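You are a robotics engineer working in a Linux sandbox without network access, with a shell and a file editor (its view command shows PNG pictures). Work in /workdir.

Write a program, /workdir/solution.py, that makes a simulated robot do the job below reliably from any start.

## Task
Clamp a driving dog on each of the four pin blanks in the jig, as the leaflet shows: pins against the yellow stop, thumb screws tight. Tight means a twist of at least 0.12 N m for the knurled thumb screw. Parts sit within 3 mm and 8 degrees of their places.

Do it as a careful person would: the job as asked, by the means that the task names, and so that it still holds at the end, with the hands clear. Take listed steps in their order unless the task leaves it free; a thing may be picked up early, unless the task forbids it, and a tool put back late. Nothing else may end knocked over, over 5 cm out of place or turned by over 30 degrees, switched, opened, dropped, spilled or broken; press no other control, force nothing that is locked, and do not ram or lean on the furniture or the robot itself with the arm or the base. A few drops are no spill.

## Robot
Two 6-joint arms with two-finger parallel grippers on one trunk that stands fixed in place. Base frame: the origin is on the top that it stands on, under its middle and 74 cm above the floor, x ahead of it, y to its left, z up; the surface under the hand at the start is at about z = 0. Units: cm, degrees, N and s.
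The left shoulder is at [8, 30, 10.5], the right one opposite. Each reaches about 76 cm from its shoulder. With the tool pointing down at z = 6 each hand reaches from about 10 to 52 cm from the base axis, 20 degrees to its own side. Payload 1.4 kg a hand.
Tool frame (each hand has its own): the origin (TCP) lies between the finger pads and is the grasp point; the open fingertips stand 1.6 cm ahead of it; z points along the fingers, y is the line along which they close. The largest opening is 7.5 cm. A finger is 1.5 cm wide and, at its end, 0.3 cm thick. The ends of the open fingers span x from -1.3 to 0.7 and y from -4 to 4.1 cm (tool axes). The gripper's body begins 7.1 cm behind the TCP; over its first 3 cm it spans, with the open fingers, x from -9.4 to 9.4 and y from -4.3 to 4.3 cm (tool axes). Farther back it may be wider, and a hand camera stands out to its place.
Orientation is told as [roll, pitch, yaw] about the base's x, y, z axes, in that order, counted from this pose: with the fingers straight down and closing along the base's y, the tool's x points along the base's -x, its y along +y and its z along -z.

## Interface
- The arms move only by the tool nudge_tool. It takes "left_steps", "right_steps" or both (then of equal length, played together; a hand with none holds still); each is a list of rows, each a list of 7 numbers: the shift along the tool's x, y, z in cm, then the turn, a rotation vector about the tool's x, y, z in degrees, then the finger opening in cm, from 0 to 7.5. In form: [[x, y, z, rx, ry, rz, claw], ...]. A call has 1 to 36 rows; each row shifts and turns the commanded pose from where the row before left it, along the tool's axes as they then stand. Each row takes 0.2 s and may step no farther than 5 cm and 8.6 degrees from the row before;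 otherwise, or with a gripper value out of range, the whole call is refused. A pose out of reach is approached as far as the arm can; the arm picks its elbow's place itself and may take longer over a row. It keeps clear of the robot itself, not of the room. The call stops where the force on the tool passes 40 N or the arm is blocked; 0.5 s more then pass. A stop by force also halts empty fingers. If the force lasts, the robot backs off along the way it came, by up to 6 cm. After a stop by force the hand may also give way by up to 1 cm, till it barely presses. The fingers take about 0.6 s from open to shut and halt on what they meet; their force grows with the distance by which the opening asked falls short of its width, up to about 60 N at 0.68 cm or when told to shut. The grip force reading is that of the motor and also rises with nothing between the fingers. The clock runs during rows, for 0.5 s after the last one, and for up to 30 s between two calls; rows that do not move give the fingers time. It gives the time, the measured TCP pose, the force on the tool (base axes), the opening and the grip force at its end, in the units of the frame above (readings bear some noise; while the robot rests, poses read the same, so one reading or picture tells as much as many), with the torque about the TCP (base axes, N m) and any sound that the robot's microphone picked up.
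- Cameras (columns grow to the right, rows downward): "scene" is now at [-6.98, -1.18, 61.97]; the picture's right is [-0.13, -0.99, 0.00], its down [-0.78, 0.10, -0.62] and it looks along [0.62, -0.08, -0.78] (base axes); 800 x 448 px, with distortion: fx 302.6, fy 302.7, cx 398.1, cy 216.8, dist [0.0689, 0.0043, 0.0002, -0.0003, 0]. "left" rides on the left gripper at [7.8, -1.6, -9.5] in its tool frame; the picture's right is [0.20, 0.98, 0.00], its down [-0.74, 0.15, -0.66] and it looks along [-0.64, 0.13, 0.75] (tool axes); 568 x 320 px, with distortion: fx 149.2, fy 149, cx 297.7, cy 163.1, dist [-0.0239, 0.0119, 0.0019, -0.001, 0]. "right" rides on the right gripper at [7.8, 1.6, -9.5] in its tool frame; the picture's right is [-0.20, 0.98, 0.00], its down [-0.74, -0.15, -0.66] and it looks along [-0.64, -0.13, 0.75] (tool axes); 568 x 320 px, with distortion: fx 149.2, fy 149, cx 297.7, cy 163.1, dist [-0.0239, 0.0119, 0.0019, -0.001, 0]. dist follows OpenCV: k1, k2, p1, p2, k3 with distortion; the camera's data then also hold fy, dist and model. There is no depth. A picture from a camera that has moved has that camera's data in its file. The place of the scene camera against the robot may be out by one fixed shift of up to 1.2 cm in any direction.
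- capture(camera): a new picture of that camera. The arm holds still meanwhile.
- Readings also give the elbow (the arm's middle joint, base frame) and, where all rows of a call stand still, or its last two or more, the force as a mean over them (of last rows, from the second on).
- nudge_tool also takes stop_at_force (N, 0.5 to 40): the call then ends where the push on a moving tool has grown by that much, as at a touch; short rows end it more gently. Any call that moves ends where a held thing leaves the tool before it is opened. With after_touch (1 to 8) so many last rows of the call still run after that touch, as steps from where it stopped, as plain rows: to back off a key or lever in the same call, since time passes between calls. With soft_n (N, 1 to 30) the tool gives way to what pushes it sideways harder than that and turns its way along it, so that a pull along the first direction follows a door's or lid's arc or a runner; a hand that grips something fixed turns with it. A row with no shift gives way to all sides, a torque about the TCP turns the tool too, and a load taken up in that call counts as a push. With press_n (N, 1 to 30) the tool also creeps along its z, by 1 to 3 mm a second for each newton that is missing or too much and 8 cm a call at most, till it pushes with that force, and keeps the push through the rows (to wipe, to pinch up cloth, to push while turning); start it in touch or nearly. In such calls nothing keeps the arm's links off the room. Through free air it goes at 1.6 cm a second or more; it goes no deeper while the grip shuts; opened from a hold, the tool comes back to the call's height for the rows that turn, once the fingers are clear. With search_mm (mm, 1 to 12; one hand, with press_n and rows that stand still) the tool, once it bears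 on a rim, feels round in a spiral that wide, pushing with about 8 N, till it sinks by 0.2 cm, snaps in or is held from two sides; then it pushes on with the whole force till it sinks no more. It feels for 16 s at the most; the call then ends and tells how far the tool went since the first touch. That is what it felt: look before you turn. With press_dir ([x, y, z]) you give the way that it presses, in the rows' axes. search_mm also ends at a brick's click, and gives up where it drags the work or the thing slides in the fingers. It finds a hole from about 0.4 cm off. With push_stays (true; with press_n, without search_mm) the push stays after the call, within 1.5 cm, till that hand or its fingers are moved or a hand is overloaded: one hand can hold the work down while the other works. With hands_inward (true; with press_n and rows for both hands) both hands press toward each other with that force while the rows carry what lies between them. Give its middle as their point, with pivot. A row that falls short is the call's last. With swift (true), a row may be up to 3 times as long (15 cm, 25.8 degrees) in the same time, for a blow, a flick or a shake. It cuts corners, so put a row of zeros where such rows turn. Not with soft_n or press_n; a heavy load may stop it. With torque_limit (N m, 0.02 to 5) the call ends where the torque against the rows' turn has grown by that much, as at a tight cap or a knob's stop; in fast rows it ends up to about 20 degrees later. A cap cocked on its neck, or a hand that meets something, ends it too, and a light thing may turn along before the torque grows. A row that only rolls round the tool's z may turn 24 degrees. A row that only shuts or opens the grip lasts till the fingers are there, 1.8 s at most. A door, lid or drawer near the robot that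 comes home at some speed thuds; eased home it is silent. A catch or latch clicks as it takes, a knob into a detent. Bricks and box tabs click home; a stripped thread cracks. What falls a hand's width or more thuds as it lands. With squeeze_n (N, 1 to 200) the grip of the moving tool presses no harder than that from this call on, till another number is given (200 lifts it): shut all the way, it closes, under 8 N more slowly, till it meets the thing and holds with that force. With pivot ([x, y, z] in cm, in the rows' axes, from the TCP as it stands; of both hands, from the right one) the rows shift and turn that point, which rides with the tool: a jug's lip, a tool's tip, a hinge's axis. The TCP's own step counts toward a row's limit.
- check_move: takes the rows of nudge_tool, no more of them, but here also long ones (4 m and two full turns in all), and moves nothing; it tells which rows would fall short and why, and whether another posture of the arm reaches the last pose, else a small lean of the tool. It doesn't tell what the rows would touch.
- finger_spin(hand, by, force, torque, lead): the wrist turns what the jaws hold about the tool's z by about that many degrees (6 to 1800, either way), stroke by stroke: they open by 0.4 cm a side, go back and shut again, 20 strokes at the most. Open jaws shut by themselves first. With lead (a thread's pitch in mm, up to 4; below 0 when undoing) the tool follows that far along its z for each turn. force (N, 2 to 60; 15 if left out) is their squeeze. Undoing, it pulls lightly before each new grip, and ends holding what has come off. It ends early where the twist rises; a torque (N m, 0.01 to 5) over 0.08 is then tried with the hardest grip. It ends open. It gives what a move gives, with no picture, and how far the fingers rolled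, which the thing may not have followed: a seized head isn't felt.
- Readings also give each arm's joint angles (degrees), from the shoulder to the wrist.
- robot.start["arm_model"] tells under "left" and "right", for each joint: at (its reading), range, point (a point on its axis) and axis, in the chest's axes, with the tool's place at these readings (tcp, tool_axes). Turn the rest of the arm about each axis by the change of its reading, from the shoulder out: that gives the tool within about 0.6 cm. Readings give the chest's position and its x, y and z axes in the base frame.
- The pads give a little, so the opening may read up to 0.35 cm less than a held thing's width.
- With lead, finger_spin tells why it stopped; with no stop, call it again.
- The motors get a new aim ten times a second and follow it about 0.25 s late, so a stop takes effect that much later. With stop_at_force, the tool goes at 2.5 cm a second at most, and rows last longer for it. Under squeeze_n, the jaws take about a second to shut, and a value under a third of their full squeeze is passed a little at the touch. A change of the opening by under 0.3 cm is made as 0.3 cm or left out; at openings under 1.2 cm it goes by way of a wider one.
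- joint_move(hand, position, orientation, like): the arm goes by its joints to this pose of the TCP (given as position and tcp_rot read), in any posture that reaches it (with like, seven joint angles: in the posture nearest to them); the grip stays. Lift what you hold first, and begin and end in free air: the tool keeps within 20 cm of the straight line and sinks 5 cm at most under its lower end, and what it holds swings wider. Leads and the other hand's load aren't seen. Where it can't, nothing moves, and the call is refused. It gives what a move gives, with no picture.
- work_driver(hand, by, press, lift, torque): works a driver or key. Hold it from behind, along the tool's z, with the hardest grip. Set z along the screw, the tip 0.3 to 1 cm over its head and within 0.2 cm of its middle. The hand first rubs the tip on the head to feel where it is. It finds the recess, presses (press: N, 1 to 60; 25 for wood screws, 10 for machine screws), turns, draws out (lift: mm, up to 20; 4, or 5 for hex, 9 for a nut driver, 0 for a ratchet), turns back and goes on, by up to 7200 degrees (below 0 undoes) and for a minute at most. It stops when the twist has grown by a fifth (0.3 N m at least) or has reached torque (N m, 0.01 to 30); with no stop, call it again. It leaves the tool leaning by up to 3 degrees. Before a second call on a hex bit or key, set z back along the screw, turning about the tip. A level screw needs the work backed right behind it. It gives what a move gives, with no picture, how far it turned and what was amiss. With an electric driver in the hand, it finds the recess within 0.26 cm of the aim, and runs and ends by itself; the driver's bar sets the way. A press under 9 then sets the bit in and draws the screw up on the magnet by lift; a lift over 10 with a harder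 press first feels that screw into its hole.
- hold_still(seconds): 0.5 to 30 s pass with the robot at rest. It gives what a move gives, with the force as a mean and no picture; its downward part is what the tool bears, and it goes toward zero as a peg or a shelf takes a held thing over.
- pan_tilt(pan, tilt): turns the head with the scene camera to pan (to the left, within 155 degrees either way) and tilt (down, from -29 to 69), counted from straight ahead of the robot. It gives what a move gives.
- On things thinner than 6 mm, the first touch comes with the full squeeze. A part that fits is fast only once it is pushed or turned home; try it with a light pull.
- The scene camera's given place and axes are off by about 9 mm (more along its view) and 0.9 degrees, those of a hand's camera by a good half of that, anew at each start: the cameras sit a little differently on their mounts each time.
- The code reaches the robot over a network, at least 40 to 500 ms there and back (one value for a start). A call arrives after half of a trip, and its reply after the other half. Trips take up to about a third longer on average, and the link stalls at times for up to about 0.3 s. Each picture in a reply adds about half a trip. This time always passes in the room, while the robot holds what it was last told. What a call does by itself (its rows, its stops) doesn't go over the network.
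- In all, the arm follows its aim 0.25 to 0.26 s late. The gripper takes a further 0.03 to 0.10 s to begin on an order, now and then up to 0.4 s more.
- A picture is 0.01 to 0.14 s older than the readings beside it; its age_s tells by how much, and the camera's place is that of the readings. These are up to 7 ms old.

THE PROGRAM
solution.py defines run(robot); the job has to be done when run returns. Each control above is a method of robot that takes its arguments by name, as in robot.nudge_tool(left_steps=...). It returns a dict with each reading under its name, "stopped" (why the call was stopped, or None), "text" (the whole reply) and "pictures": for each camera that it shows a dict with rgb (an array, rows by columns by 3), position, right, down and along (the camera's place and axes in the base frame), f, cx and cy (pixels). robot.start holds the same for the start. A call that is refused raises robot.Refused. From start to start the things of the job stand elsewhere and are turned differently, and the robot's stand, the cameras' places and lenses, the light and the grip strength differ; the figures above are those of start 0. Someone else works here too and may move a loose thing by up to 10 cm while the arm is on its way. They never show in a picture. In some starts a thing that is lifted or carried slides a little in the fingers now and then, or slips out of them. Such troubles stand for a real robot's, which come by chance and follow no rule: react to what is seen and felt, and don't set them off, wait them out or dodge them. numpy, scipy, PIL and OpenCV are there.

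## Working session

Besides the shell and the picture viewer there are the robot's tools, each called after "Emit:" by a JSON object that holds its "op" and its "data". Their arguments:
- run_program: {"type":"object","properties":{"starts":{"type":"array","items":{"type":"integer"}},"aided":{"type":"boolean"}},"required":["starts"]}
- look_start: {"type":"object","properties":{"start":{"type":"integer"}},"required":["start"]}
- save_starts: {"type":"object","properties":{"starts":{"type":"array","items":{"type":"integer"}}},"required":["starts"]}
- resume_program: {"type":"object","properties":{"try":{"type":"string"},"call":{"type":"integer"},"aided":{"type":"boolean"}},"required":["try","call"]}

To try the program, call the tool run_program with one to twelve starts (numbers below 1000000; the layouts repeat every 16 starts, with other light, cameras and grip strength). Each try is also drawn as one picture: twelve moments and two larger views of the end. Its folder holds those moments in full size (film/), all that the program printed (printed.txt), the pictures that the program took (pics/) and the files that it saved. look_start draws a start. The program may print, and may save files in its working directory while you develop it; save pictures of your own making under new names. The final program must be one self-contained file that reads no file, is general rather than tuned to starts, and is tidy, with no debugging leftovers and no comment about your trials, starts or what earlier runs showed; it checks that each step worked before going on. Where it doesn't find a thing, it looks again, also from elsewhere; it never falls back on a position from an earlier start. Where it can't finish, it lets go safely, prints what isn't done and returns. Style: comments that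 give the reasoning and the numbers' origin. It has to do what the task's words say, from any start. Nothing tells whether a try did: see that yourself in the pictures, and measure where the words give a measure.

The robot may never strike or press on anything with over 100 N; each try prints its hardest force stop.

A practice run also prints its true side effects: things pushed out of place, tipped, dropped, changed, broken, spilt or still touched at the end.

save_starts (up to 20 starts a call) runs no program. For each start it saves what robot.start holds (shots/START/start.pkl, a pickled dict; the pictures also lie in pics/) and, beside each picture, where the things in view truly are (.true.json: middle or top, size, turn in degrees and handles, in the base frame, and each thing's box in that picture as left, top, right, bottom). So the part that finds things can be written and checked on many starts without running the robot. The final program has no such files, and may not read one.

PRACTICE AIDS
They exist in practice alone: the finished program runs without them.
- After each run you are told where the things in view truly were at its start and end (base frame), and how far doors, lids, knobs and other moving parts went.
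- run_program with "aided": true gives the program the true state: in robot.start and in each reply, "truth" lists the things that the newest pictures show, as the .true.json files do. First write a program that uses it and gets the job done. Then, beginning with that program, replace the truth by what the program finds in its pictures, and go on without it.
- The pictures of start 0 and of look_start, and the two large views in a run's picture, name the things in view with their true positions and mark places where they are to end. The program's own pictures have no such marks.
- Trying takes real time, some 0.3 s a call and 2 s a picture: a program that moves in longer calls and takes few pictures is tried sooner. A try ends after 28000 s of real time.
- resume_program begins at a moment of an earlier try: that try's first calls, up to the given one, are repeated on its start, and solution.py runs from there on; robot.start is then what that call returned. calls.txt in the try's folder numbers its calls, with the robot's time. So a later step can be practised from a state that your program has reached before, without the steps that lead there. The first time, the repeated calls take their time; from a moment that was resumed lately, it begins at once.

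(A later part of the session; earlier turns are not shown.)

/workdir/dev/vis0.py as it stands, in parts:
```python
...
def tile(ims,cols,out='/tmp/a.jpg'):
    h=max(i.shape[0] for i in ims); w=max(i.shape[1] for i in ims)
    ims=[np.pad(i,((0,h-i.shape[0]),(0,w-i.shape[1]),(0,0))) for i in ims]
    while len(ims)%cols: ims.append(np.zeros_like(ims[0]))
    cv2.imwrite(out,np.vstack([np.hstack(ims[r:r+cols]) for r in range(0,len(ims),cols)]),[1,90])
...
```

```bash
cd /workdir; cat dev/vis0.py; cat dev/kin0.py
```

```text
import numpy as np, cv2, pickle, json, glob
from scipy.spatial.transform import Rotation as Rot
def rv(v): return cv2.Rodrigues(np.radians(np.asarray(v,float)))[0]
def lg(R): return np.degrees(Rot.from_matrix(R).as_rotvec())
def T(p=(0,0,0),R=None):
    M=np.eye(4); M[:3,3]=p
    if R is not None: M[:3,:3]=R
    return M
def inv(M): return T(-M[:3,:3].T@M[:3,3],M[:3,:3].T)
def app(M,P): return np.asarray(P)@M[:3,:3].T+M[:3,3]
def D(x): return T(x[:3],rv(x[3:6]))
def unD(M): return np.r_[M[:3,3],lg(M[:3,:3])]
R0=np.diag([-1.,1,-1])
def rpy2R(a): return Rot.from_euler('xyz',a,degrees=True).as_matrix()@R0
class Cam:
    def __init__(s,d):
        s.rgb=d['rgb']; s.h,s.w=s.rgb.shape[:2]; s.f=np.array([d['f'],d['fy']]); s.c=np.array([d['cx'],d['cy']]); s.k=np.array(d['dist'],float)
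        R=np.c_[d['right'],d['down'],d['along']]; u,_,v=np.linalg.svd(R); s.given=T(d['position'],u@v)
        s.img=np.asarray(s.rgb,np.float32); s.block=None
    def pix(s,P):
        z=np.maximum(P[...,2],1e-3); x=P[...,0]/z; y=P[...,1]/z; r=np.minimum(x*x+y*y,9); k=s.k
        g=1+r*(k[0]+r*(k[1]+r*k[4]))
        return np.stack([x*g+2*k[2]*x*y+k[3]*(r+2*x*x),y*g+k[2]*(r+2*y*y)+2*k[3]*x*y],-1)*s.f+s.c
    def ray(s,uv):
        K=np.array([[s.f[0],0,s.c[0]],[0,s.f[1],s.c[1]],[0,0,1]])
        p=cv2.undistortPointsIter(np.array(uv,float).reshape(-1,1,2),K,s.k,None,None,(3,40,1e-6))[:,0]
        return np.c_[p,np.ones(len(p))]
def prism(poly,a,b,axis=2,smooth=False,skip=(),solid=True,top=None):
    """convex polygon (ccw) extruded from a to b along axis"""
    poly=np.array(poly,float); n=len(poly); o=[(axis+1)%3,(axis+2)%3]
    V=np.zeros((2*n,3)); V[:n,o]=poly; V[n:,o]=poly if top is None else top; V[:n,axis]=a; V[n:,axis]=b
    N=np.zeros((n+2,3)); e=np.roll(V[:n],-1,0)-V[:n]; N[:n]=np.cross(e,V[n:]-V[:n]); N[n,axis]=-1; N[n+1,axis]=1
    N/=np.linalg.norm(N,axis=1)[:,None]
    d=np.r_[(N[:n]*V[:n]).sum(1),-a,b]
    E=[]
    for i in range(n):
        j=(i+1)%n
        if ('a',i) not in skip and 'a' not in skip: E.append((V[i],V[j],N[i],N[n],0))
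        if ('b',i) not in skip and 'b' not in skip: E.append((V[n+i],V[n+j],N[i],N[n+1],0))
        if ('s',i) not in skip and 's' not in skip: E.append((V[i],V[n+i],N[i-1 if i else n-1],N[i],smooth))
    return dict(E=E,N=N if solid else None,d=d)
def box(x0,x1,y0,y1,z0,z1,**k): return prism([(x0,y0),(x1,y0),(x1,y1),(x0,y1)],z0,z1,**k)
def circ(c,r,n=24):
    t=(np.arange(n)+.5)*2*np.pi/n; return np.c_[c[0]+r*np.cos(t),c[1]+r*np.sin(t)]
def cyl(c,r,a,b,axis=2,n=24,**k): return prism(circ(c,r,n),a,b,axis,smooth=True,**k)
def ring(c,r,z,axis=2,up=1,n=16):
    P=np.zeros((n,3)); P[:,[(axis+1)%3,(axis+2)%3]]=circ(c,r*1.013,n); P[:,axis]=z; N=np.zeros(3); N[axis]=up
    return dict(E=[(P[i-1],P[i],N,N,0) for i in range(n)],N=None)
class Model:
    def __init__(s,parts):
        E=[e for p in parts for e in p['E']]
        s.A,s.B,s.n1,s.n2=[np.array([e[i] for e in E]) for i in range(4)]; s.sm=np.array([e[4] for e in E],bool)
        s.part=np.array([i for i,p in enumerate(parts) for e in p['E']])
        S=[p for p in parts if p['N'] is not None]
        s.N=np.vstack([p['N'] for p in S]); s.d=np.concatenate([p['d'] for p in S]); s.i0=np.cumsum([0]+[len(p['d']) for p in S])[:-1]
    def hides(s,C,P,grow=-0.03):
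        num=s.d+grow-s.N@C; den=(P-C)@s.N.T; den[np.abs(den)<1e-9]=1e-9; t=num/den
        tin=np.maximum.reduceat(np.where(den<0,t,0),s.i0,1); tout=np.minimum.reduceat(np.where(den>0,t,1),s.i0,1)
        return (tin<tout).any(1)
    def sample(s,cam,M,gap=3.,margin=3):
        C=inv(M)[:3,3]; v=C-(s.A+s.B)/2; f1=(v*s.n1).sum(1)>0; f2=(v*s.n2).sum(1)>0
        e=np.flatnonzero(np.where(s.sm,f1^f2,f1|f2))
        L=np.linalg.norm(s.B[e]-s.A[e],axis=1); n=np.ceil(L/0.15).astype(int)
        e=np.repeat(e,n); t=np.concatenate([(np.arange(k)+.5)/k for k in n]); dl=np.repeat(L/n,n)
        P=s.A[e]+t[:,None]*(s.B[e]-s.A[e]); U=s.B[e]-s.A[e]; U/=np.linalg.norm(U,axis=1)[:,None]
        Q=app(M,P); uv=cam.pix(Q); tg=(cam.pix(app(M,P+U*.01))-uv)*100; l=np.linalg.norm(tg,axis=1)+1e-9
        ok=(Q[:,2]>1)&(uv>margin).all(1)&(uv<[cam.w-1-margin,cam.h-1-margin]).all(1)
        c=np.floor(np.cumsum(np.where(ok,l*dl,0))/gap); ok&=np.diff(c,prepend=0)>0
        i=np.flatnonzero(ok); i=i[~s.hides(C,P[i])]
        if cam.block is not None: i=i[~cam.block[np.rint(uv[i,1]).astype(int),np.rint(uv[i,0]).astype(int)]]
        tg=tg[i]/l[i,None]
        return dict(e=e[i],t=t[i],P=P[i],uv=uv[i],n=np.c_[-tg[:,1],tg[:,0]],tg=tg)
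def profile(cam,S,reach,step=.5):
    o=np.arange(-reach-1,reach+1.01,step); acc=0
    for a in (-1,0,1):
        g=(S['uv']+a*S['tg'])[:,None]+o[None,:,None]*S['n'][:,None]
        acc=acc+cv2.remap(cam.img,g.astype(np.float32),None,cv2.INTER_CUBIC,borderMode=cv2.BORDER_REPLICATE)/3
    return o,acc
def measure(cam,S,reach,sig):
    o,p=profile(cam,S,reach)
    g=np.linalg.norm(p[:,2:]-p[:,:-2],axis=2); o=o[1:-1]
    pk=(g[:,1:-1]>=g[:,:-2])&(g[:,1:-1]>g[:,2:])
    sub=.25*(g[:,2:]-g[:,:-2])/np.maximum(2*g[:,1:-1]-g[:,2:]-g[:,:-2],1e-6); off=o[1:-1]+sub
    st=g[:,1:-1]**2/(g[:,1:-1]**2+12**2)
    sc=pk*st*np.exp(-.5*(np.where(pk,off,0)/sig)**2); j=sc.argmax(1); r=np.arange(len(j))
    return np.where(pk[r,j],off[r,j],0),st[r,j]*pk[r,j]
def fit(cam,model,M,sched=(6,6,4,4,3,2,2,1.5,1.5),prior=None):
    for reach in sched:
        S=model.sample(cam,M); off,w=measure(cam,S,np.ceil(reach),reach*.7)
        Q=app(M,S['P']); c=Q.mean(0)
        J=np.stack([((cam.pix(app(T(c)@D(np.eye(6)[k]*1e-3)@T(-c),Q))-S['uv'])*S['n']).sum(1)*1e3 for k in range(6)],1)
        x=np.zeros(6)
        for it in range(6):
            r=off-J@x; W=w/(1+(r/(reach*(.6 if it<2 else .3)))**2)**2
            x=np.linalg.solve((J.T*W)@J+np.eye(6)*.5,(J.T*W)@off)
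        M=T(c)@D(x)@T(-c)@M
    return M,float((w*(abs(off-J@x)<.7)).mean())
def draw(cam,items,s=2,crop=None,flip=True):
    im=cv2.resize(np.ascontiguousarray(cam.rgb[...,::-1]),None,fx=s,fy=s,interpolation=cv2.INTER_CUBIC)
    for model,M,*col in items:
        for u in model.sample(cam,M,gap=max(1.,4/s))['uv']:
            cv2.circle(im,tuple(np.rint(((u+.5)*s-.5)*16).astype(int)),12,col[0] if col else (0,0,255),-1,cv2.LINE_AA,4)
    if crop: x,y,w,h=crop; im=im[max(0,y*s):(y+h)*s,max(0,x*s):(x+w)*s]
    return im[::-1,::-1].copy() if flip and cam.h==320 else im
def load(path):
    d=json.load(open(path[:-4]+'.json')); d['rgb']=cv2.imread(path)[...,::-1].copy(); return Cam(d)
def tile(ims,cols,out='/tmp/a.jpg'):
    h=max(i.shape[0] for i in ims); w=max(i.shape[1] for i in ims)
    ims=[np.pad(i,((0,h-i.shape[0]),(0,w-i.shape[1]),(0,0))) for i in ims]
    while len(ims)%cols: ims.append(np.zeros_like(ims[0]))
    cv2.imwrite(out,np.vstack([np.hstack(ims[r:r+cols]) for r in range(0,len(ims),cols)]),[1,90])
# jig frame: origin on the table under the middle of the hole row, x toward the stop, y along the row
JP=dict(pitch=7.2,px0=-13.8,px1=2.8,py=16.2,pz=.6,rx0=-1.2,rx1=1.2,ry=13.4,rz=3.2,sx0=1.6,sx1=2.4,sy=13.4,sz=6.4,cx0=.75,cx1=1.05,cy=1.5,cz=3.5,hr=.35,cm=4.2,cxm=1.,
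  v1=-4.0,v2=-11.4,vt=.6,vw=1.5,vi=1.25,vz=5.4,vb=4.2,bx0=-12.2,bx1=.2,by=15.)
def jig(p=JP):
    g=type('g',(),p); P=[box(g.px0,g.px1,-g.py,g.py,0,g.pz,skip=('a','s')),box(g.rx0,g.rx1,-g.ry,g.ry,g.pz,g.rz),box(g.sx0,g.sx1,-g.sy,g.sy,g.pz,g.sz)]
    for k in range(4):
        y=(k-1.5)*g.pitch
        ch=[(g.rz,g.cx0),(g.cm,g.cx0),(g.cz,g.cxm),(g.cz,g.cx1),(g.rz,g.cx1)]
        P+=[prism(ch,y-g.cy,y+g.cy,1),prism([(z,-x) for z,x in ch[::-1]],y-g.cy,y+g.cy,1),ring((0,y),g.hr,g.rz)]
        for x in (g.v1,g.v2):
            P.append(prism([(y,g.pz),(y+g.vw,g.pz),(y+g.vw,g.vz),(y+g.vi,g.vz),(y,g.vb)],x-g.vt,x+g.vt,0,skip=(('a',4),('b',4),('s',0))))
            P.append(prism([(y-g.vw,g.pz),(y,g.pz),(y,g.vb),(y-g.vi,g.vz),(y-g.vw,g.vz)],x-g.vt,x+g.vt,0,skip=(('a',1),('b',1),('s',1),('s',2))))
    return Model(P)
def darkblock(cam):
    g=cam.img; m=((g.max(2)<75)&(g.max(2)-g.min(2)<11)).astype(np.uint8)
    z=np.zeros_like(m); z[125:,180:415]=1; m=cv2.morphologyEx(m*z,cv2.MORPH_OPEN,np.ones((3,3),np.uint8))
    m[235:,190:410]=1
    n,l=cv2.connectedComponents(m); cam.block=cv2.dilate((l==l[300,300]).astype(np.uint8),np.ones((7,7),np.uint8))>0
def cast(model,C,Dr):
    num=model.d-model.N@C; den=Dr@model.N.T; den[np.abs(den)<1e-9]=1e-9; t=num/den
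    tin=np.maximum.reduceat(np.where(den<0,t,0),model.i0,1); tout=np.minimum.reduceat(np.where(den>0,t,1e4),model.i0,1)
    tin[tin>=tout]=1e4; k=tin.argmin(1); t=tin[np.arange(len(k)),k]
    return t,np.where(t<1e4,k,-1)
def colours(cam):
    g=cv2.GaussianBlur(cam.img,(0,0),1); R,G,B=g[...,0],g[...,1],g[...,2]; s=R+G+B+30
    blue=np.clip(((B+G)/2-R)/s*40,0,1); yel=np.clip((((R+G)/2-B)/s-.14)*20,0,1)*np.clip(((G-B)/(R-B+1e-3)-.62)*10,0,1)
    return np.dstack([blue,yel])
def coarse(cam,M,J,lab,sched=(16,16,16,12,12,8,8,8,5,5,5),st=4):
    gy,gx=np.mgrid[(st-1)/2:cam.h:st,(st-1)/2:cam.w:st]; sh=gx.shape
    rays=cam.ray(np.c_[gx.ravel(),gy.ravel()])
    obs=cv2.resize(colours(cam),sh[::-1],interpolation=cv2.INTER_AREA)
    free=np.ones(sh,np.float32) if cam.block is None else cv2.resize((~cam.block).astype(np.float32),sh[::-1],interpolation=cv2.INTER_AREA)
    for sg in sched:
        I=inv(M); C=I[:3,3]; Dr=rays@I[:3,:3].T; t,k=cast(J,C,Dr)
        ren=lab[k].reshape(*sh,2).astype(np.float32)
        near=cv2.dilate((k>=0).reshape(sh).astype(np.uint8),np.ones((int(sg/st*2)*2+1,)*2,np.uint8))*free
        t=np.where(k>=0,t,np.clip(-C[2]/np.minimum(Dr[:,2],-1e-3),0,80))
        Q=rays*t[:,None]; c=Q[k>=0].mean(0); uv=cam.pix(Q)
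        gy_,gx_=np.gradient(cv2.GaussianBlur(ren,(0,0),.7),axis=(0,1))
        bl=lambda a: cv2.GaussianBlur((a*near[...,None]).astype(np.float32),(0,0),sg/st).ravel()
        A=[]
        for j in range(6):
            fl=((cam.pix(app(T(c)@D(np.eye(6)[j]*1e-3)@T(-c),Q))-uv)*1e3/st).reshape(*sh,2)
            A.append(-bl(gx_*fl[...,:1]+gy_*fl[...,1:]))
        A=np.array(A).T; r=bl(obs-ren); H=A.T@A
        x=np.linalg.solve(H+np.diag(np.diag(H))*.01+np.eye(6)*.02,A.T@r)
        M=T(c)@D(x)@T(-c)@M
    return M
JLAB=np.array([[1,0],[1,0],[0,1]]+[[.3,0]]*24+[[0,0]],float)
from vis0 import *
class Kin:
    def __init__(s,start,side):
        m=start['arm_model'][side]; s.idx=[0,1,3,4,5,6]; ch=np.array(start['chest position'])
        s.at=np.array(m['at'])[s.idx]; s.lo,s.hi=np.array(m['range'])[s.idx].T
        s.pt=np.array(m['point'])[s.idx]+ch; s.ax=np.array(m['axis'])[s.idx]; s.ax/=np.linalg.norm(s.ax,axis=1)[:,None]
        u,_,v=np.linalg.svd(np.array(m['tool_axes']).T); s.M=T(np.array(m['tcp'])+ch,u@v)
    def fk(s,q,jac=False):
        M=np.eye(4); A=[];P=[]
        for a,p,d in zip(s.ax,s.pt,q-s.at):
            A.append(M[:3,:3]@a);P.append(app(M,p)); R=rv(a*d); M=M@T(p-R@p,R)
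        M=M@s.M
        if not jac: return M
        A=np.array(A);P=np.array(P)
        return M,np.vstack([np.cross(A,M[:3,3]-P).T*np.pi/180,A.T]),P
    def ik(s,G,q,margin=0,n=60):
        q=np.array(q,float); w=np.array([1,1,1,.2,.2,.2])
        for i in range(n):
            M,J,_=s.fk(q,True); e=np.r_[G[:3,3]-M[:3,3],lg(G[:3,:3]@M[:3,:3].T)]*w; J=J*w[:,None]
            if np.abs(e).max()<.005: break
            dq=np.linalg.solve(J.T@J+np.eye(6)*1e-4*(1+e@e),J.T@e)
            q=np.clip(q+dq*min(1,25/np.abs(dq).max()),s.lo+margin,s.hi-margin)
        return q,np.linalg.norm(e)
```

```bash
cd /workdir; cat dev/base0.py; cat dev/fing.py; cat dev/parts.py; cat solution.py | tail -80
```

```text
import numpy as np, cv2, pickle, time
from scipy.spatial.transform import Rotation as Rot
R0=np.diag([-1.,1,-1])
def rpy2R(a): return Rot.from_euler('xyz',a,degrees=True).as_matrix()@R0
def R2rpy(R): return Rot.from_matrix(R@R0).as_euler('xyz',degrees=True)
def rv(v): return Rot.from_rotvec(np.radians(v)).as_matrix()
def lg(R): return np.degrees(Rot.from_matrix(R).as_rotvec())
LOG=[]
class Arm:
    def __init__(s,robot,side):
        s.r=robot; s.side=side; s.read(robot.start); s.cp=s.p.copy(); s.cR=s.R.copy(); s.claw=min(7.5,s.w)
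    def read(s,o):
        s.o=o; s.p=np.array(o[s.side+'_position']); s.R=rpy2R(o[s.side+'_tcp_rot']); s.w=o[s.side+'_width']; s.q=np.array(o[s.side+'_joint angles']); s.F=np.array(o[s.side+'_ft_force'])
    def rows(s,p,R,claw=None,step=3.,turn=8.):
        if claw is not None: s.claw=claw
        p=np.array(p,float); d=p-s.cp; w=lg(s.cR.T@R)
        n=int(max(1,np.ceil(np.linalg.norm(d)/step),np.ceil(np.linalg.norm(w)/turn)))
        out=[]
        for i in range(n):
            out.append([*map(float,s.cR.T@d/n),*map(float,w/n),float(s.claw)]); s.cR=s.cR@rv(w/n)
        s.cp=p; return out
    def send(s,rows,**k):
        for i in range(0,len(rows),36):
            o=s.r.nudge_tool(**{s.side+'_steps':rows[i:i+36]},**k); s.read(o)
        s.show(); return o
    def show(s):
        print(s.side,'t',s.o['clock'],'cmd',s.cp.round(2),R2rpy(s.cR).round(1),'err',(s.p-s.cp).round(2),lg(s.R@s.cR.T).round(1),'F',s.F,'w',s.w,'q',s.q,s.o['stopped'],list(s.o.get('pictures',{})))
    def go(s,p,rpy,claw=None,step=3.,turn=8.,**k):
        return s.send(s.rows(p,rpy2R(rpy),claw,step,turn),**k)
    def snap(s,tag=''):
        o=s.r.capture(camera=s.side); LOG.append((tag,s.side,o)); return o
def save(): pickle.dump(LOG,open('log.pkl','wb'))
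from kin0 import *
from scipy.optimize import least_squares
np.set_printoptions(precision=2,suppress=True,linewidth=200)
P0=np.array([[.7,0,1.6],[.7,.25,1.6],[.7,.7,-.2],[.7,2.5,-3.4],[-.5,0,1.6],[-6.,0,-2.]])
SEG=[(0,1,2,0,1),(1,2,8,0,1),(2,3,16,0,.85),(4,0,2,0,1),(5,4,16,.15,1)]
def pts(P,w):
    A=[];U=[]
    for s in (1,-1):
        for a,b,n,t0,t1 in SEG:
            if a>=4 and w<4.4: n=0
            t=t0+(t1-t0)*(np.arange(n)+.5)/max(n,1); X=P[a]+t[:,None]*(P[b]-P[a]); X[:,1]=s*(X[:,1]+w/2); A.append(X)
            U.append(np.c_[np.tile((P[b]-P[a])*[1,s,1]/np.linalg.norm(P[b]-P[a]),(n,1)),np.full(n,s)])
    return np.vstack(A),np.vstack(U)
def samp(c,M,P,w):
    X,U=pts(P,w); uv=c.pix(app(M,X)); tg=c.pix(app(M,X+U[:,:3]*.01))-uv; tg/=np.linalg.norm(tg,axis=1)[:,None]
    return dict(P=X,uv=uv,tg=tg,n=np.c_[tg[:,1],-tg[:,0]]*U[:,3:])
def init(c,M,P,w):
    S=samp(c,M,P,w); g=np.log(cv2.GaussianBlur(c.img[...,0],(0,0),1.5)+10)
    d=np.mgrid[-1.5:1.51:.12,-1.5:1.51:.12,-1.5:1.51:.12].reshape(3,-1).T
    uv=c.pix(app(M,S['P'][None]+d[:,None])).astype(np.float32)
    f=lambda k: cv2.remap(g,(uv+k*S['n']).astype(np.float32),None,cv2.INTER_LINEAR)
    sc=np.tanh((f(2)-f(-2))*3).mean(1); return M@T(d[sc.argmax()]),sc.max()
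if __name__=='__main__':
    V=[];NOM={}
    for i in range(16):
        st=pickle.load(open(f'/workdir/shots/{i}/start.pkl','rb'))
        for s in ('left','right'):
            c=Cam(st['pictures'][s]); NOM.setdefault(s,[]).append(inv(c.given)@T(st[s+'_position'],rpy2R(st[s+'_tcp_rot']))); V.append((c,st[s+'_width'],(i,s)))
    for s in NOM: print(s,np.array([unD(inv(m)) for m in NOM[s]]).mean(0),np.array([unD(inv(m)) for m in NOM[s]]).std(0)); NOM[s]=NOM[s][0]@D(np.mean([unD(inv(NOM[s][0])@m) for m in NOM[s]],0))
    for (t,r),s,o in pickle.load(open('/workdir/runs/005_start4/log.pkl','rb')):
        if t in('w','pins') and r[s+'_width']>1: V.append((Cam(o['pictures'][s]),r[s+'_width'],(4,s)))
    keys=sorted(set(v[2] for v in V)); X=np.zeros((len(keys),6)); P=P0.copy()
    for rep in range(2):
        X[:]=0
        for c,w,k in V[:32]:
            M,sc=init(c,NOM[k[1]],P,w); X[keys.index(k)]=unD(inv(NOM[k[1]])@M)
        for reach in (4,3,3,2,2,1.5):
            obs=[]
            for c,w,k in V:
                S=samp(c,NOM[k[1]]@D(X[keys.index(k)]),P,w); off,wt=measure(c,S,np.ceil(reach),reach*.7); obs.append((S['uv']+off[:,None]*S['n'],S['n'],np.sqrt(wt)))
            def mk(x):
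                Q=x[:18].reshape(6,3).copy(); Q[[0,4,5],1]=x[1]; return Q
            def res(x):
                Q=mk(x); Y=x[18:].reshape(-1,6); r=[]
                for (c,w,k),(uv,n,wt) in zip(V,obs): r.append(((c.pix(app(NOM[k[1]]@D(Y[keys.index(k)]),pts(Q,w)[0]))-uv)*n).sum(1)*wt/.4)
                return np.r_[np.concatenate(r),(Y/[.5,.5,.5,.5,.5,.5]).ravel()*.5,(x[:18]-P0.ravel())*.3,(Q[0,[0,2]]-Q[1,[0,2]])*20,(Q[4,2]-Q[0,2])*5]
            s=least_squares(res,np.r_[P.ravel(),X.ravel()],loss='soft_l1',max_nfev=4); P=mk(s.x); X=s.x[18:].reshape(-1,6)
        print(P,np.median(abs(s.fun))*.4)
    print(X.mean(0),X.std(0)); print([(k,X[i]) for i,k in enumerate(keys) if k[0] in(4,8)])
    pickle.dump((P,NOM,dict(zip(keys,X))),open('fing.pkl','wb'))
    ims=[]
    for c,w,k in V[:8]+V[34:36]+V[-6:-4]:
        im=cv2.resize(c.rgb[120:250,190:400,::-1].copy(),None,fx=2,fy=2,interpolation=cv2.INTER_CUBIC)
        for u in samp(c,NOM[k[1]]@D(X[keys.index(k)]),P,w)['uv']: cv2.circle(im,tuple((((u-[190,120]+.5)*2-.5)*16).astype(int)),14,(0,0,255),-1,16,4)
        ims.append(im)
    tile(ims,4)
from kin0 import *
from ba import ba
np.set_printoptions(precision=2,suppress=True,linewidth=200)
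DP=dict(bx=5.75,by=5.25,bz=2.8,s=3.2,R=1.55,t=.7,zc=5.05,bore=.65,br=.55,top=6.9,hr=.3,tr=.3)
def dogs(p):
    g=type('g',(),p); P=[box(-g.bx,g.bx,-g.by,g.by,0,g.bz)]
    for x in (-g.s,g.s):
        for y in (-g.s,g.s):
            P+=[cyl((g.zc,x),g.R,y-g.t,y+g.t,1),ring((g.zc,x),g.bore,y+g.t,1,1),ring((g.zc,x),g.bore,y-g.t,1,-1),cyl((x,y),g.br,g.zc+1.4,g.top,n=16,skip=('a',)),ring((x,y),g.hr,g.top),cyl((x,y),g.tr,g.bz,g.zc-1.5,n=12,skip=('a','b'))]
    return Model(P)
SP=dict(bx=4.5,bz=1.7,s=2.6,R=1.1,z0=2.2,top=3.2)
def screws(p):
    g=type('g',(),p); P=[box(-g.bx,g.bx,-g.bx,g.bx,0,g.bz)]
    for x in (-g.s,g.s):
        for y in (-g.s,g.s): P+=[cyl((x,y),g.R,g.z0,g.top)]
    return Model(P)
RP=dict(bx=8.2,by=5.,bz=.8,s=4.2,r=.6,L=7.5,zc=2.6,vy0=3.6,vy1=5.,vw=1.3,vi=1.0,vz=2.7,vb=1.75)
def rest(p):
    g=type('g',(),p); P=[box(-g.bx,g.bx,-g.by,g.by,0,g.bz)]
    for k in range(4):
        x=(k-1.5)*g.s; P.append(cyl((g.zc,x),g.r,-g.L,g.L,1,n=16))
        for a,b in ((g.vy0,g.vy1),(-g.vy1,-g.vy0)):
            P.append(prism([(g.bz,x),(g.vb,x),(g.vz,x+g.vi),(g.vz,x+g.vw),(g.bz,x+g.vw)],a,b,1,skip=(('a',0),('b',0),('s',0))))
            P.append(prism([(g.bz,x-g.vw),(g.vz,x-g.vw),(g.vz,x-g.vi),(g.vb,x),(g.bz,x)],a,b,1,skip=(('a',3),('b',3),('s',3),('s',4))))
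    return Model(P)
def multi(c,m,M0,sig,n=25,seed=0):
    rng=np.random.default_rng(seed)
    return max((fit(c,m,M0@D(rng.normal(0,1,6)*sig),sched=(4,3,3,2,2,1.5)) for k in range(n)),key=lambda t:t[1])
import numpy as np, cv2, pickle, time
from scipy.spatial.transform import Rotation as Rot
R0=np.diag([-1.,1,-1])
def rpy2R(a): return Rot.from_euler('xyz',a,degrees=True).as_matrix()@R0
def R2rpy(R): return Rot.from_matrix(R@R0).as_euler('xyz',degrees=True)
def rv(v): return Rot.from_rotvec(np.radians(v)).as_matrix()
def lg(R): return np.degrees(Rot.from_matrix(R).as_rotvec())
LOG=[]
class Arm:
    def __init__(s,robot,side):
        s.r=robot; s.side=side; s.read(robot.start); s.cp=s.p.copy(); s.cR=s.R.copy(); s.claw=min(7.5,s.w)
    def read(s,o):
        s.o=o; s.p=np.array(o[s.side+'_position']); s.R=rpy2R(o[s.side+'_tcp_rot']); s.w=o[s.side+'_width']; s.q=np.array(o[s.side+'_joint angles']); s.F=np.array(o[s.side+'_ft_force'])
    def rows(s,p,R,claw=None,step=3.,turn=8.):
        if claw is not None: s.claw=claw
        p=np.array(p,float); d=p-s.cp; w=lg(s.cR.T@R)
        n=int(max(1,np.ceil(np.linalg.norm(d)/step),np.ceil(np.linalg.norm(w)/turn)))
        out=[]
        for i in range(n):
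            out.append([*map(float,s.cR.T@d/n),*map(float,w/n),float(s.claw)]); s.cR=s.cR@rv(w/n)
        s.cp=p; return out
    def send(s,rows,**k):
        for i in range(0,len(rows),36):
            o=s.r.nudge_tool(**{s.side+'_steps':rows[i:i+36]},**k); s.read(o)
        s.show(); return o
    def show(s):
        print(s.side,'t',s.o['clock'],'cmd',s.cp.round(2),R2rpy(s.cR).round(1),'err',(s.p-s.cp).round(2),lg(s.R@s.cR.T).round(1),'F',s.F,'w',s.w,'q',s.q,s.o['stopped'],list(s.o.get('pictures',{})))
    def go(s,p,rpy,claw=None,step=3.,turn=8.,**k):
        return s.send(s.rows(p,rpy2R(rpy),claw,step,turn),**k)
    def snap(s,tag=''):
        o=s.r.capture(camera=s.side); LOG.append((tag,s.side,o)); return o
def save(): pickle.dump(LOG,open('log.pkl','wb'))
def run(robot):
    a=Arm(robot,'right'); a.show=lambda:None
    a.go([26,-30,13],[0,0,0])
    a.go([22,-10,16],[0,-25,60])
    a.go([18,3,36],[0,-80,75],7.5)
    robot.pan_tilt(pan=-10,tilt=45)
    base=rpy2R([0,-80,75])
    for r,w in ((0,7.5),(45,7.5),(100,7.5),(100,2),(-45,7.5),(-80,7.5),(-110,7.5),(-45,2)):
        a.send(a.rows([18,3,36],base@rv([0,0,r]),w)+[[0,0,0,0,0,0,w]]*5)
        LOG.append((('scene',{k:v for k,v in a.o.items() if k not in('pictures','truth')}),'scene',robot.capture(camera='scene')))
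    save()
```

View /workdir/start0/pics/000_scene.png

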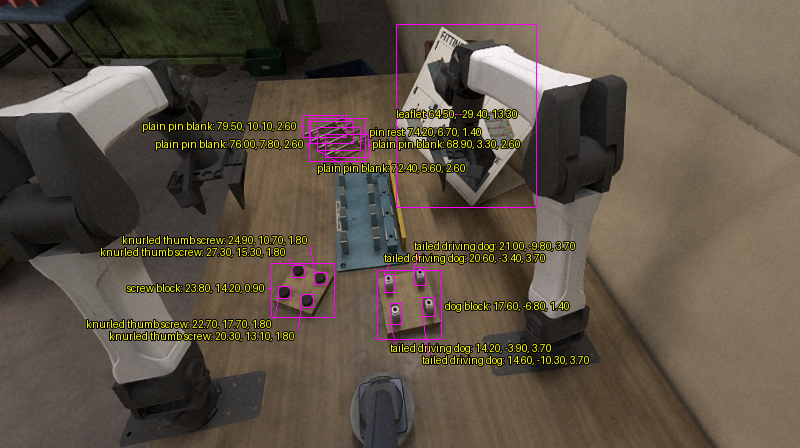

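```bash
cd /workdir; cat > /tmp/v.py <<'E'
import sys; sys.path.insert(0,'/workdir/dev')
from vis0 import *
ims=[cv2.imread(f'/workdir/shots/{i}/pics/000_scene.png') for i in (4,3,15,6)]
tile(ims,2)
E
python /tmp/v.py; cat shots/4/pics/000_scene.true.json | head -60; ls runs/*/ runs/005_start4/pics | head -100
```

```text
{"time_s": 0.0, "things": [{"name": "tailed driving dog", "centre": [33.3, -41.8, 3.7], "size": [3.1, 1.4, 6.5], "yaw": -67.0, "tilt": 0, "foot_top_z": [0.4, 6.9], "box": [616, 180, 639, 197]}, {"name": "plain pin blank", "centre": [31.5, 31.6, 2.6], "size": [1.2, 15.0, 1.2], "yaw": -73.0, "tilt": 0, "foot_top_z": [2.0, 3.2], "box": [252, 167, 262, 227]}, {"name": "tailed driving dog", "centre": [35.8, -47.7, 3.7], "size": [3.1, 1.4, 6.5], "yaw": -67.0, "tilt": 0, "foot_top_z": [0.4, 6.9], "box": [644, 170, 669, 188]}, {"name": "plain pin blank", "centre": [32.8, 27.6, 2.6], "size": [1.2, 15.0, 1.2], "yaw": -73.0, "tilt": 0, "foot_top_z": [2.0, 3.2], "box": [272, 163, 284, 223]}, {"name": "tailed driving dog", "centre": [39.2, -39.4, 3.7], "size": [3.1, 1.4, 6.5], "yaw": -67.0, "tilt": 0, "foot_top_z": [0.4, 6.9], "box": [594, 156, 616, 174]}, {"name": "plain pin blank", "centre": [34.0, 23.6, 2.6], "size": [1.2, 15.0, 1.2], "yaw": -73.0, "tilt": 0, "foot_top_z": [2.0, 3.2], "box": [291, 159, 305, 218]}, {"name": "tailed driving dog", "centre": [41.7, -45.3, 3.7], "size": [3.1, 1.4, 6.5], "yaw": -67.0, "tilt": 0, "foot_top_z": [0.4, 6.9], "box": [622, 147, 644, 164]}, {"name": "plain pin blank", "centre": [35.2, 19.6, 2.6], "size": [1.2, 15.0, 1.2], "yaw": -73.0, "tilt": 0, "foot_top_z": [2.0, 3.2], "box": [311, 155, 327, 213]}, {"name": "knurled thumb screw", "centre": [19.1, -38.8, 1.8], "size": [2.2, 2.2, 2.8], "yaw": -80.0, "tilt": 0, "foot_top_z":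 [0.4, 3.2], "box": [619, 254, 636, 268]}, {"name": "knurled thumb screw", "centre": [20.0, -43.9, 1.8], "size": [2.2, 2.2, 2.8], "yaw": -80.0, "tilt": 0, "foot_top_z": [0.4, 3.2], "box": [647, 251, 665, 265]}, {"name": "knurled thumb screw", "centre": [24.2, -37.9, 1.8], "size": [2.2, 2.2, 2.8], "yaw": -80.0, "tilt": 0, "foot_top_z": [0.4, 3.2], "box": [605, 229, 620, 242]}, {"name": "knurled thumb screw", "centre": [25.1, -43.0, 1.8], "size": [2.2, 2.2, 2.8], "yaw": -80.0, "tilt": 0, "foot_top_z": [0.4, 3.2], "box": [633, 226, 650, 239]}, {"name": "pin rest", "centre": [33.4, 25.6, 1.4], "size": [16.4, 10.0, 2.7], "yaw": -73.0, "tilt": 0, "foot_top_z": [0.0, 2.7], "box": [247, 163, 333, 224]}, {"name": "screw block", "centre": [22.1, -40.9, 0.9], "size": [9.0, 9.0, 1.7], "yaw": -80.0, "tilt": 0, "foot_top_z": [0.0, 1.7], "box": [592, 225, 670, 279]}, {"name": "dog block", "centre": [37.5, -43.5, 1.4], "size": [11.5, 10.5, 2.8], "yaw": -67.0, "tilt": 0, "foot_top_z": [0.0, 2.8], "box": [577, 154, 668, 214]}, {"name": "brown crate", "centre": [67.0, 35.5, 5.2], "size": [30.0, 20.5, 10.3], "yaw": -87.0, "tilt": 0, "foot_top_z": [0.0, 10.3], "box": [186, 24, 336, 117]}]}runs/002_start4/:
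pics

runs/003_start4/:
calls.txt
film
film.png
log.pkl
pics
printed.txt
solution.py

runs/004_start4/:
L.pkl
calls.txt
film
film.png
log.pkl
pics
printed.txt
solution.py

runs/005_start4/:
calls.txt
film
film.png
log.pkl
pics
printed.txt
solution.py

runs/005_start4/pics:
000_left.json
000_left.png
000_right.json
000_right.png
000_scene.json
000_scene.png
006_right.json
006_right.png
009_right.json
009_right.png
011_right.json
011_right.png
014_right.json
014_right.png
016_right.json
016_right.png
018_right.json
018_right.png
023_left.json
023_left.png
025_left.json
025_left.png
028_left.json
028_left.png
030_left.json
030_left.png
035_left.json
035_left.png
036_scene.json
036_scene.png
038_left.json
038_left.png
039_scene.json
039_scene.png
041_left.json
041_left.png
042_scene.json
042_scene.png
044_left.json
044_left.png
045_scene.json
045_scene.png
047_left.json
047_left.png
048_scene.json
048_scene.png
051_scene.json
051_scene.png
054_left.json
054_left.png
057_left.json
057_left.png
059_left.json
059_left.png
062_left.json
062_left.png
064_left.json
064_left.png

runs/006_start8/:
calls.txt
film
film.png
log.pkl
pics
printed.txt
solution.py
```

View /tmp/a.jpg

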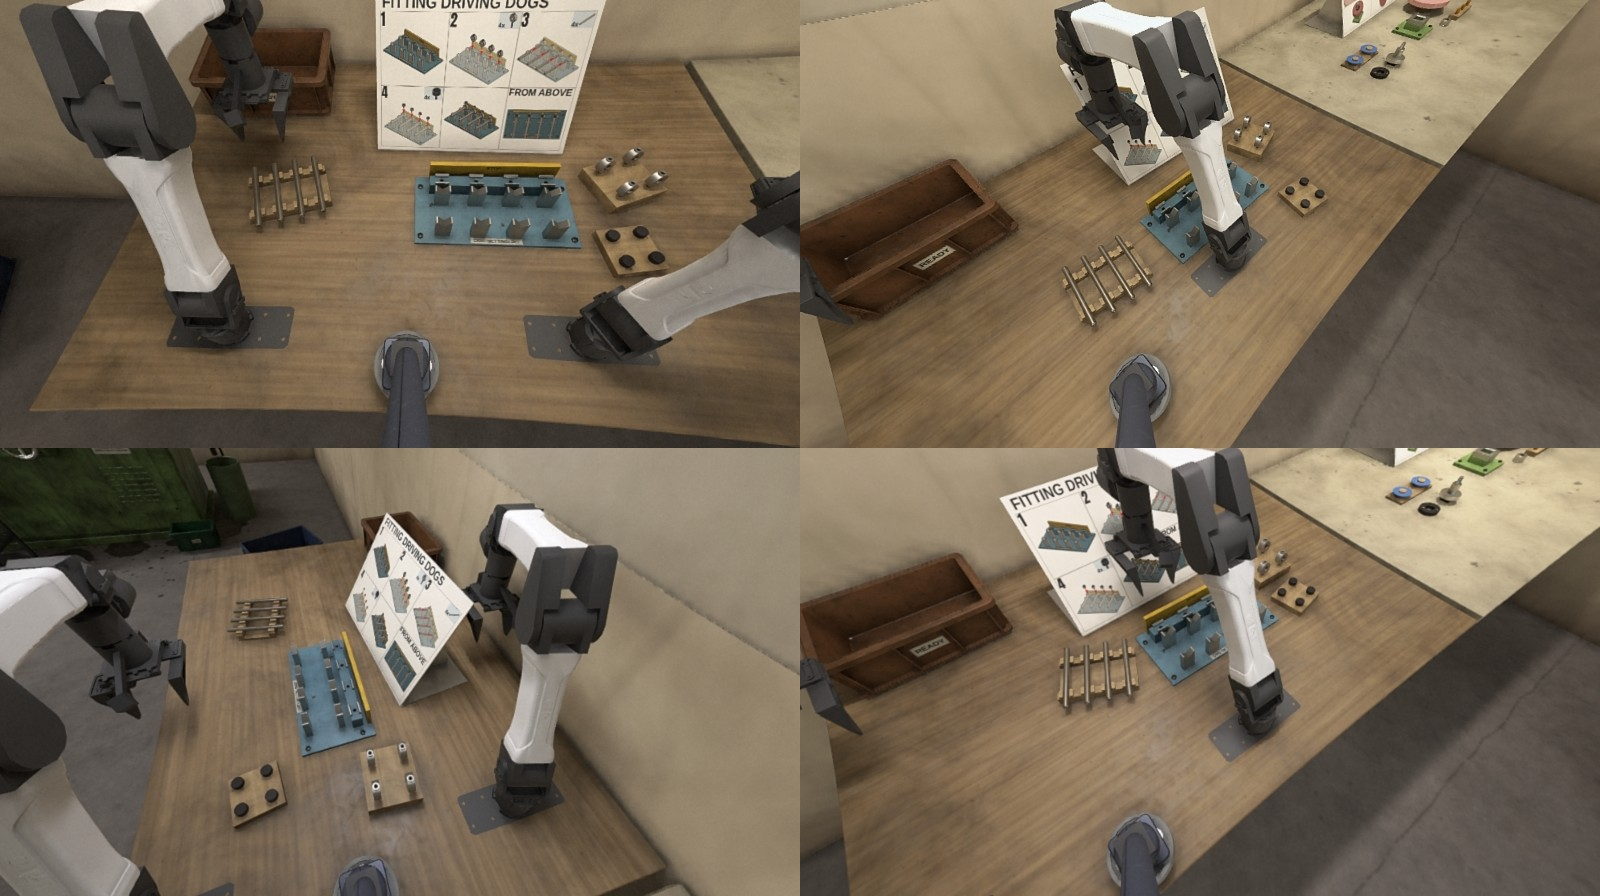

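```bash
cd /workdir; cat > /tmp/v.py <<'E'
import sys; sys.path.insert(0,'/workdir/dev')
from vis0 import *
fs=sorted(glob.glob('/workdir/runs/005_start4/pics/*right.png'))[1:]+sorted(glob.glob('/workdir/runs/005_start4/pics/*left.png'))[1:7]
ims=[cv2.imread(f)[::-1,::-1] for f in fs]
tile(ims,3,'/tmp/b.jpg')
E
python /tmp/v.py
```

```text
(no output)
```

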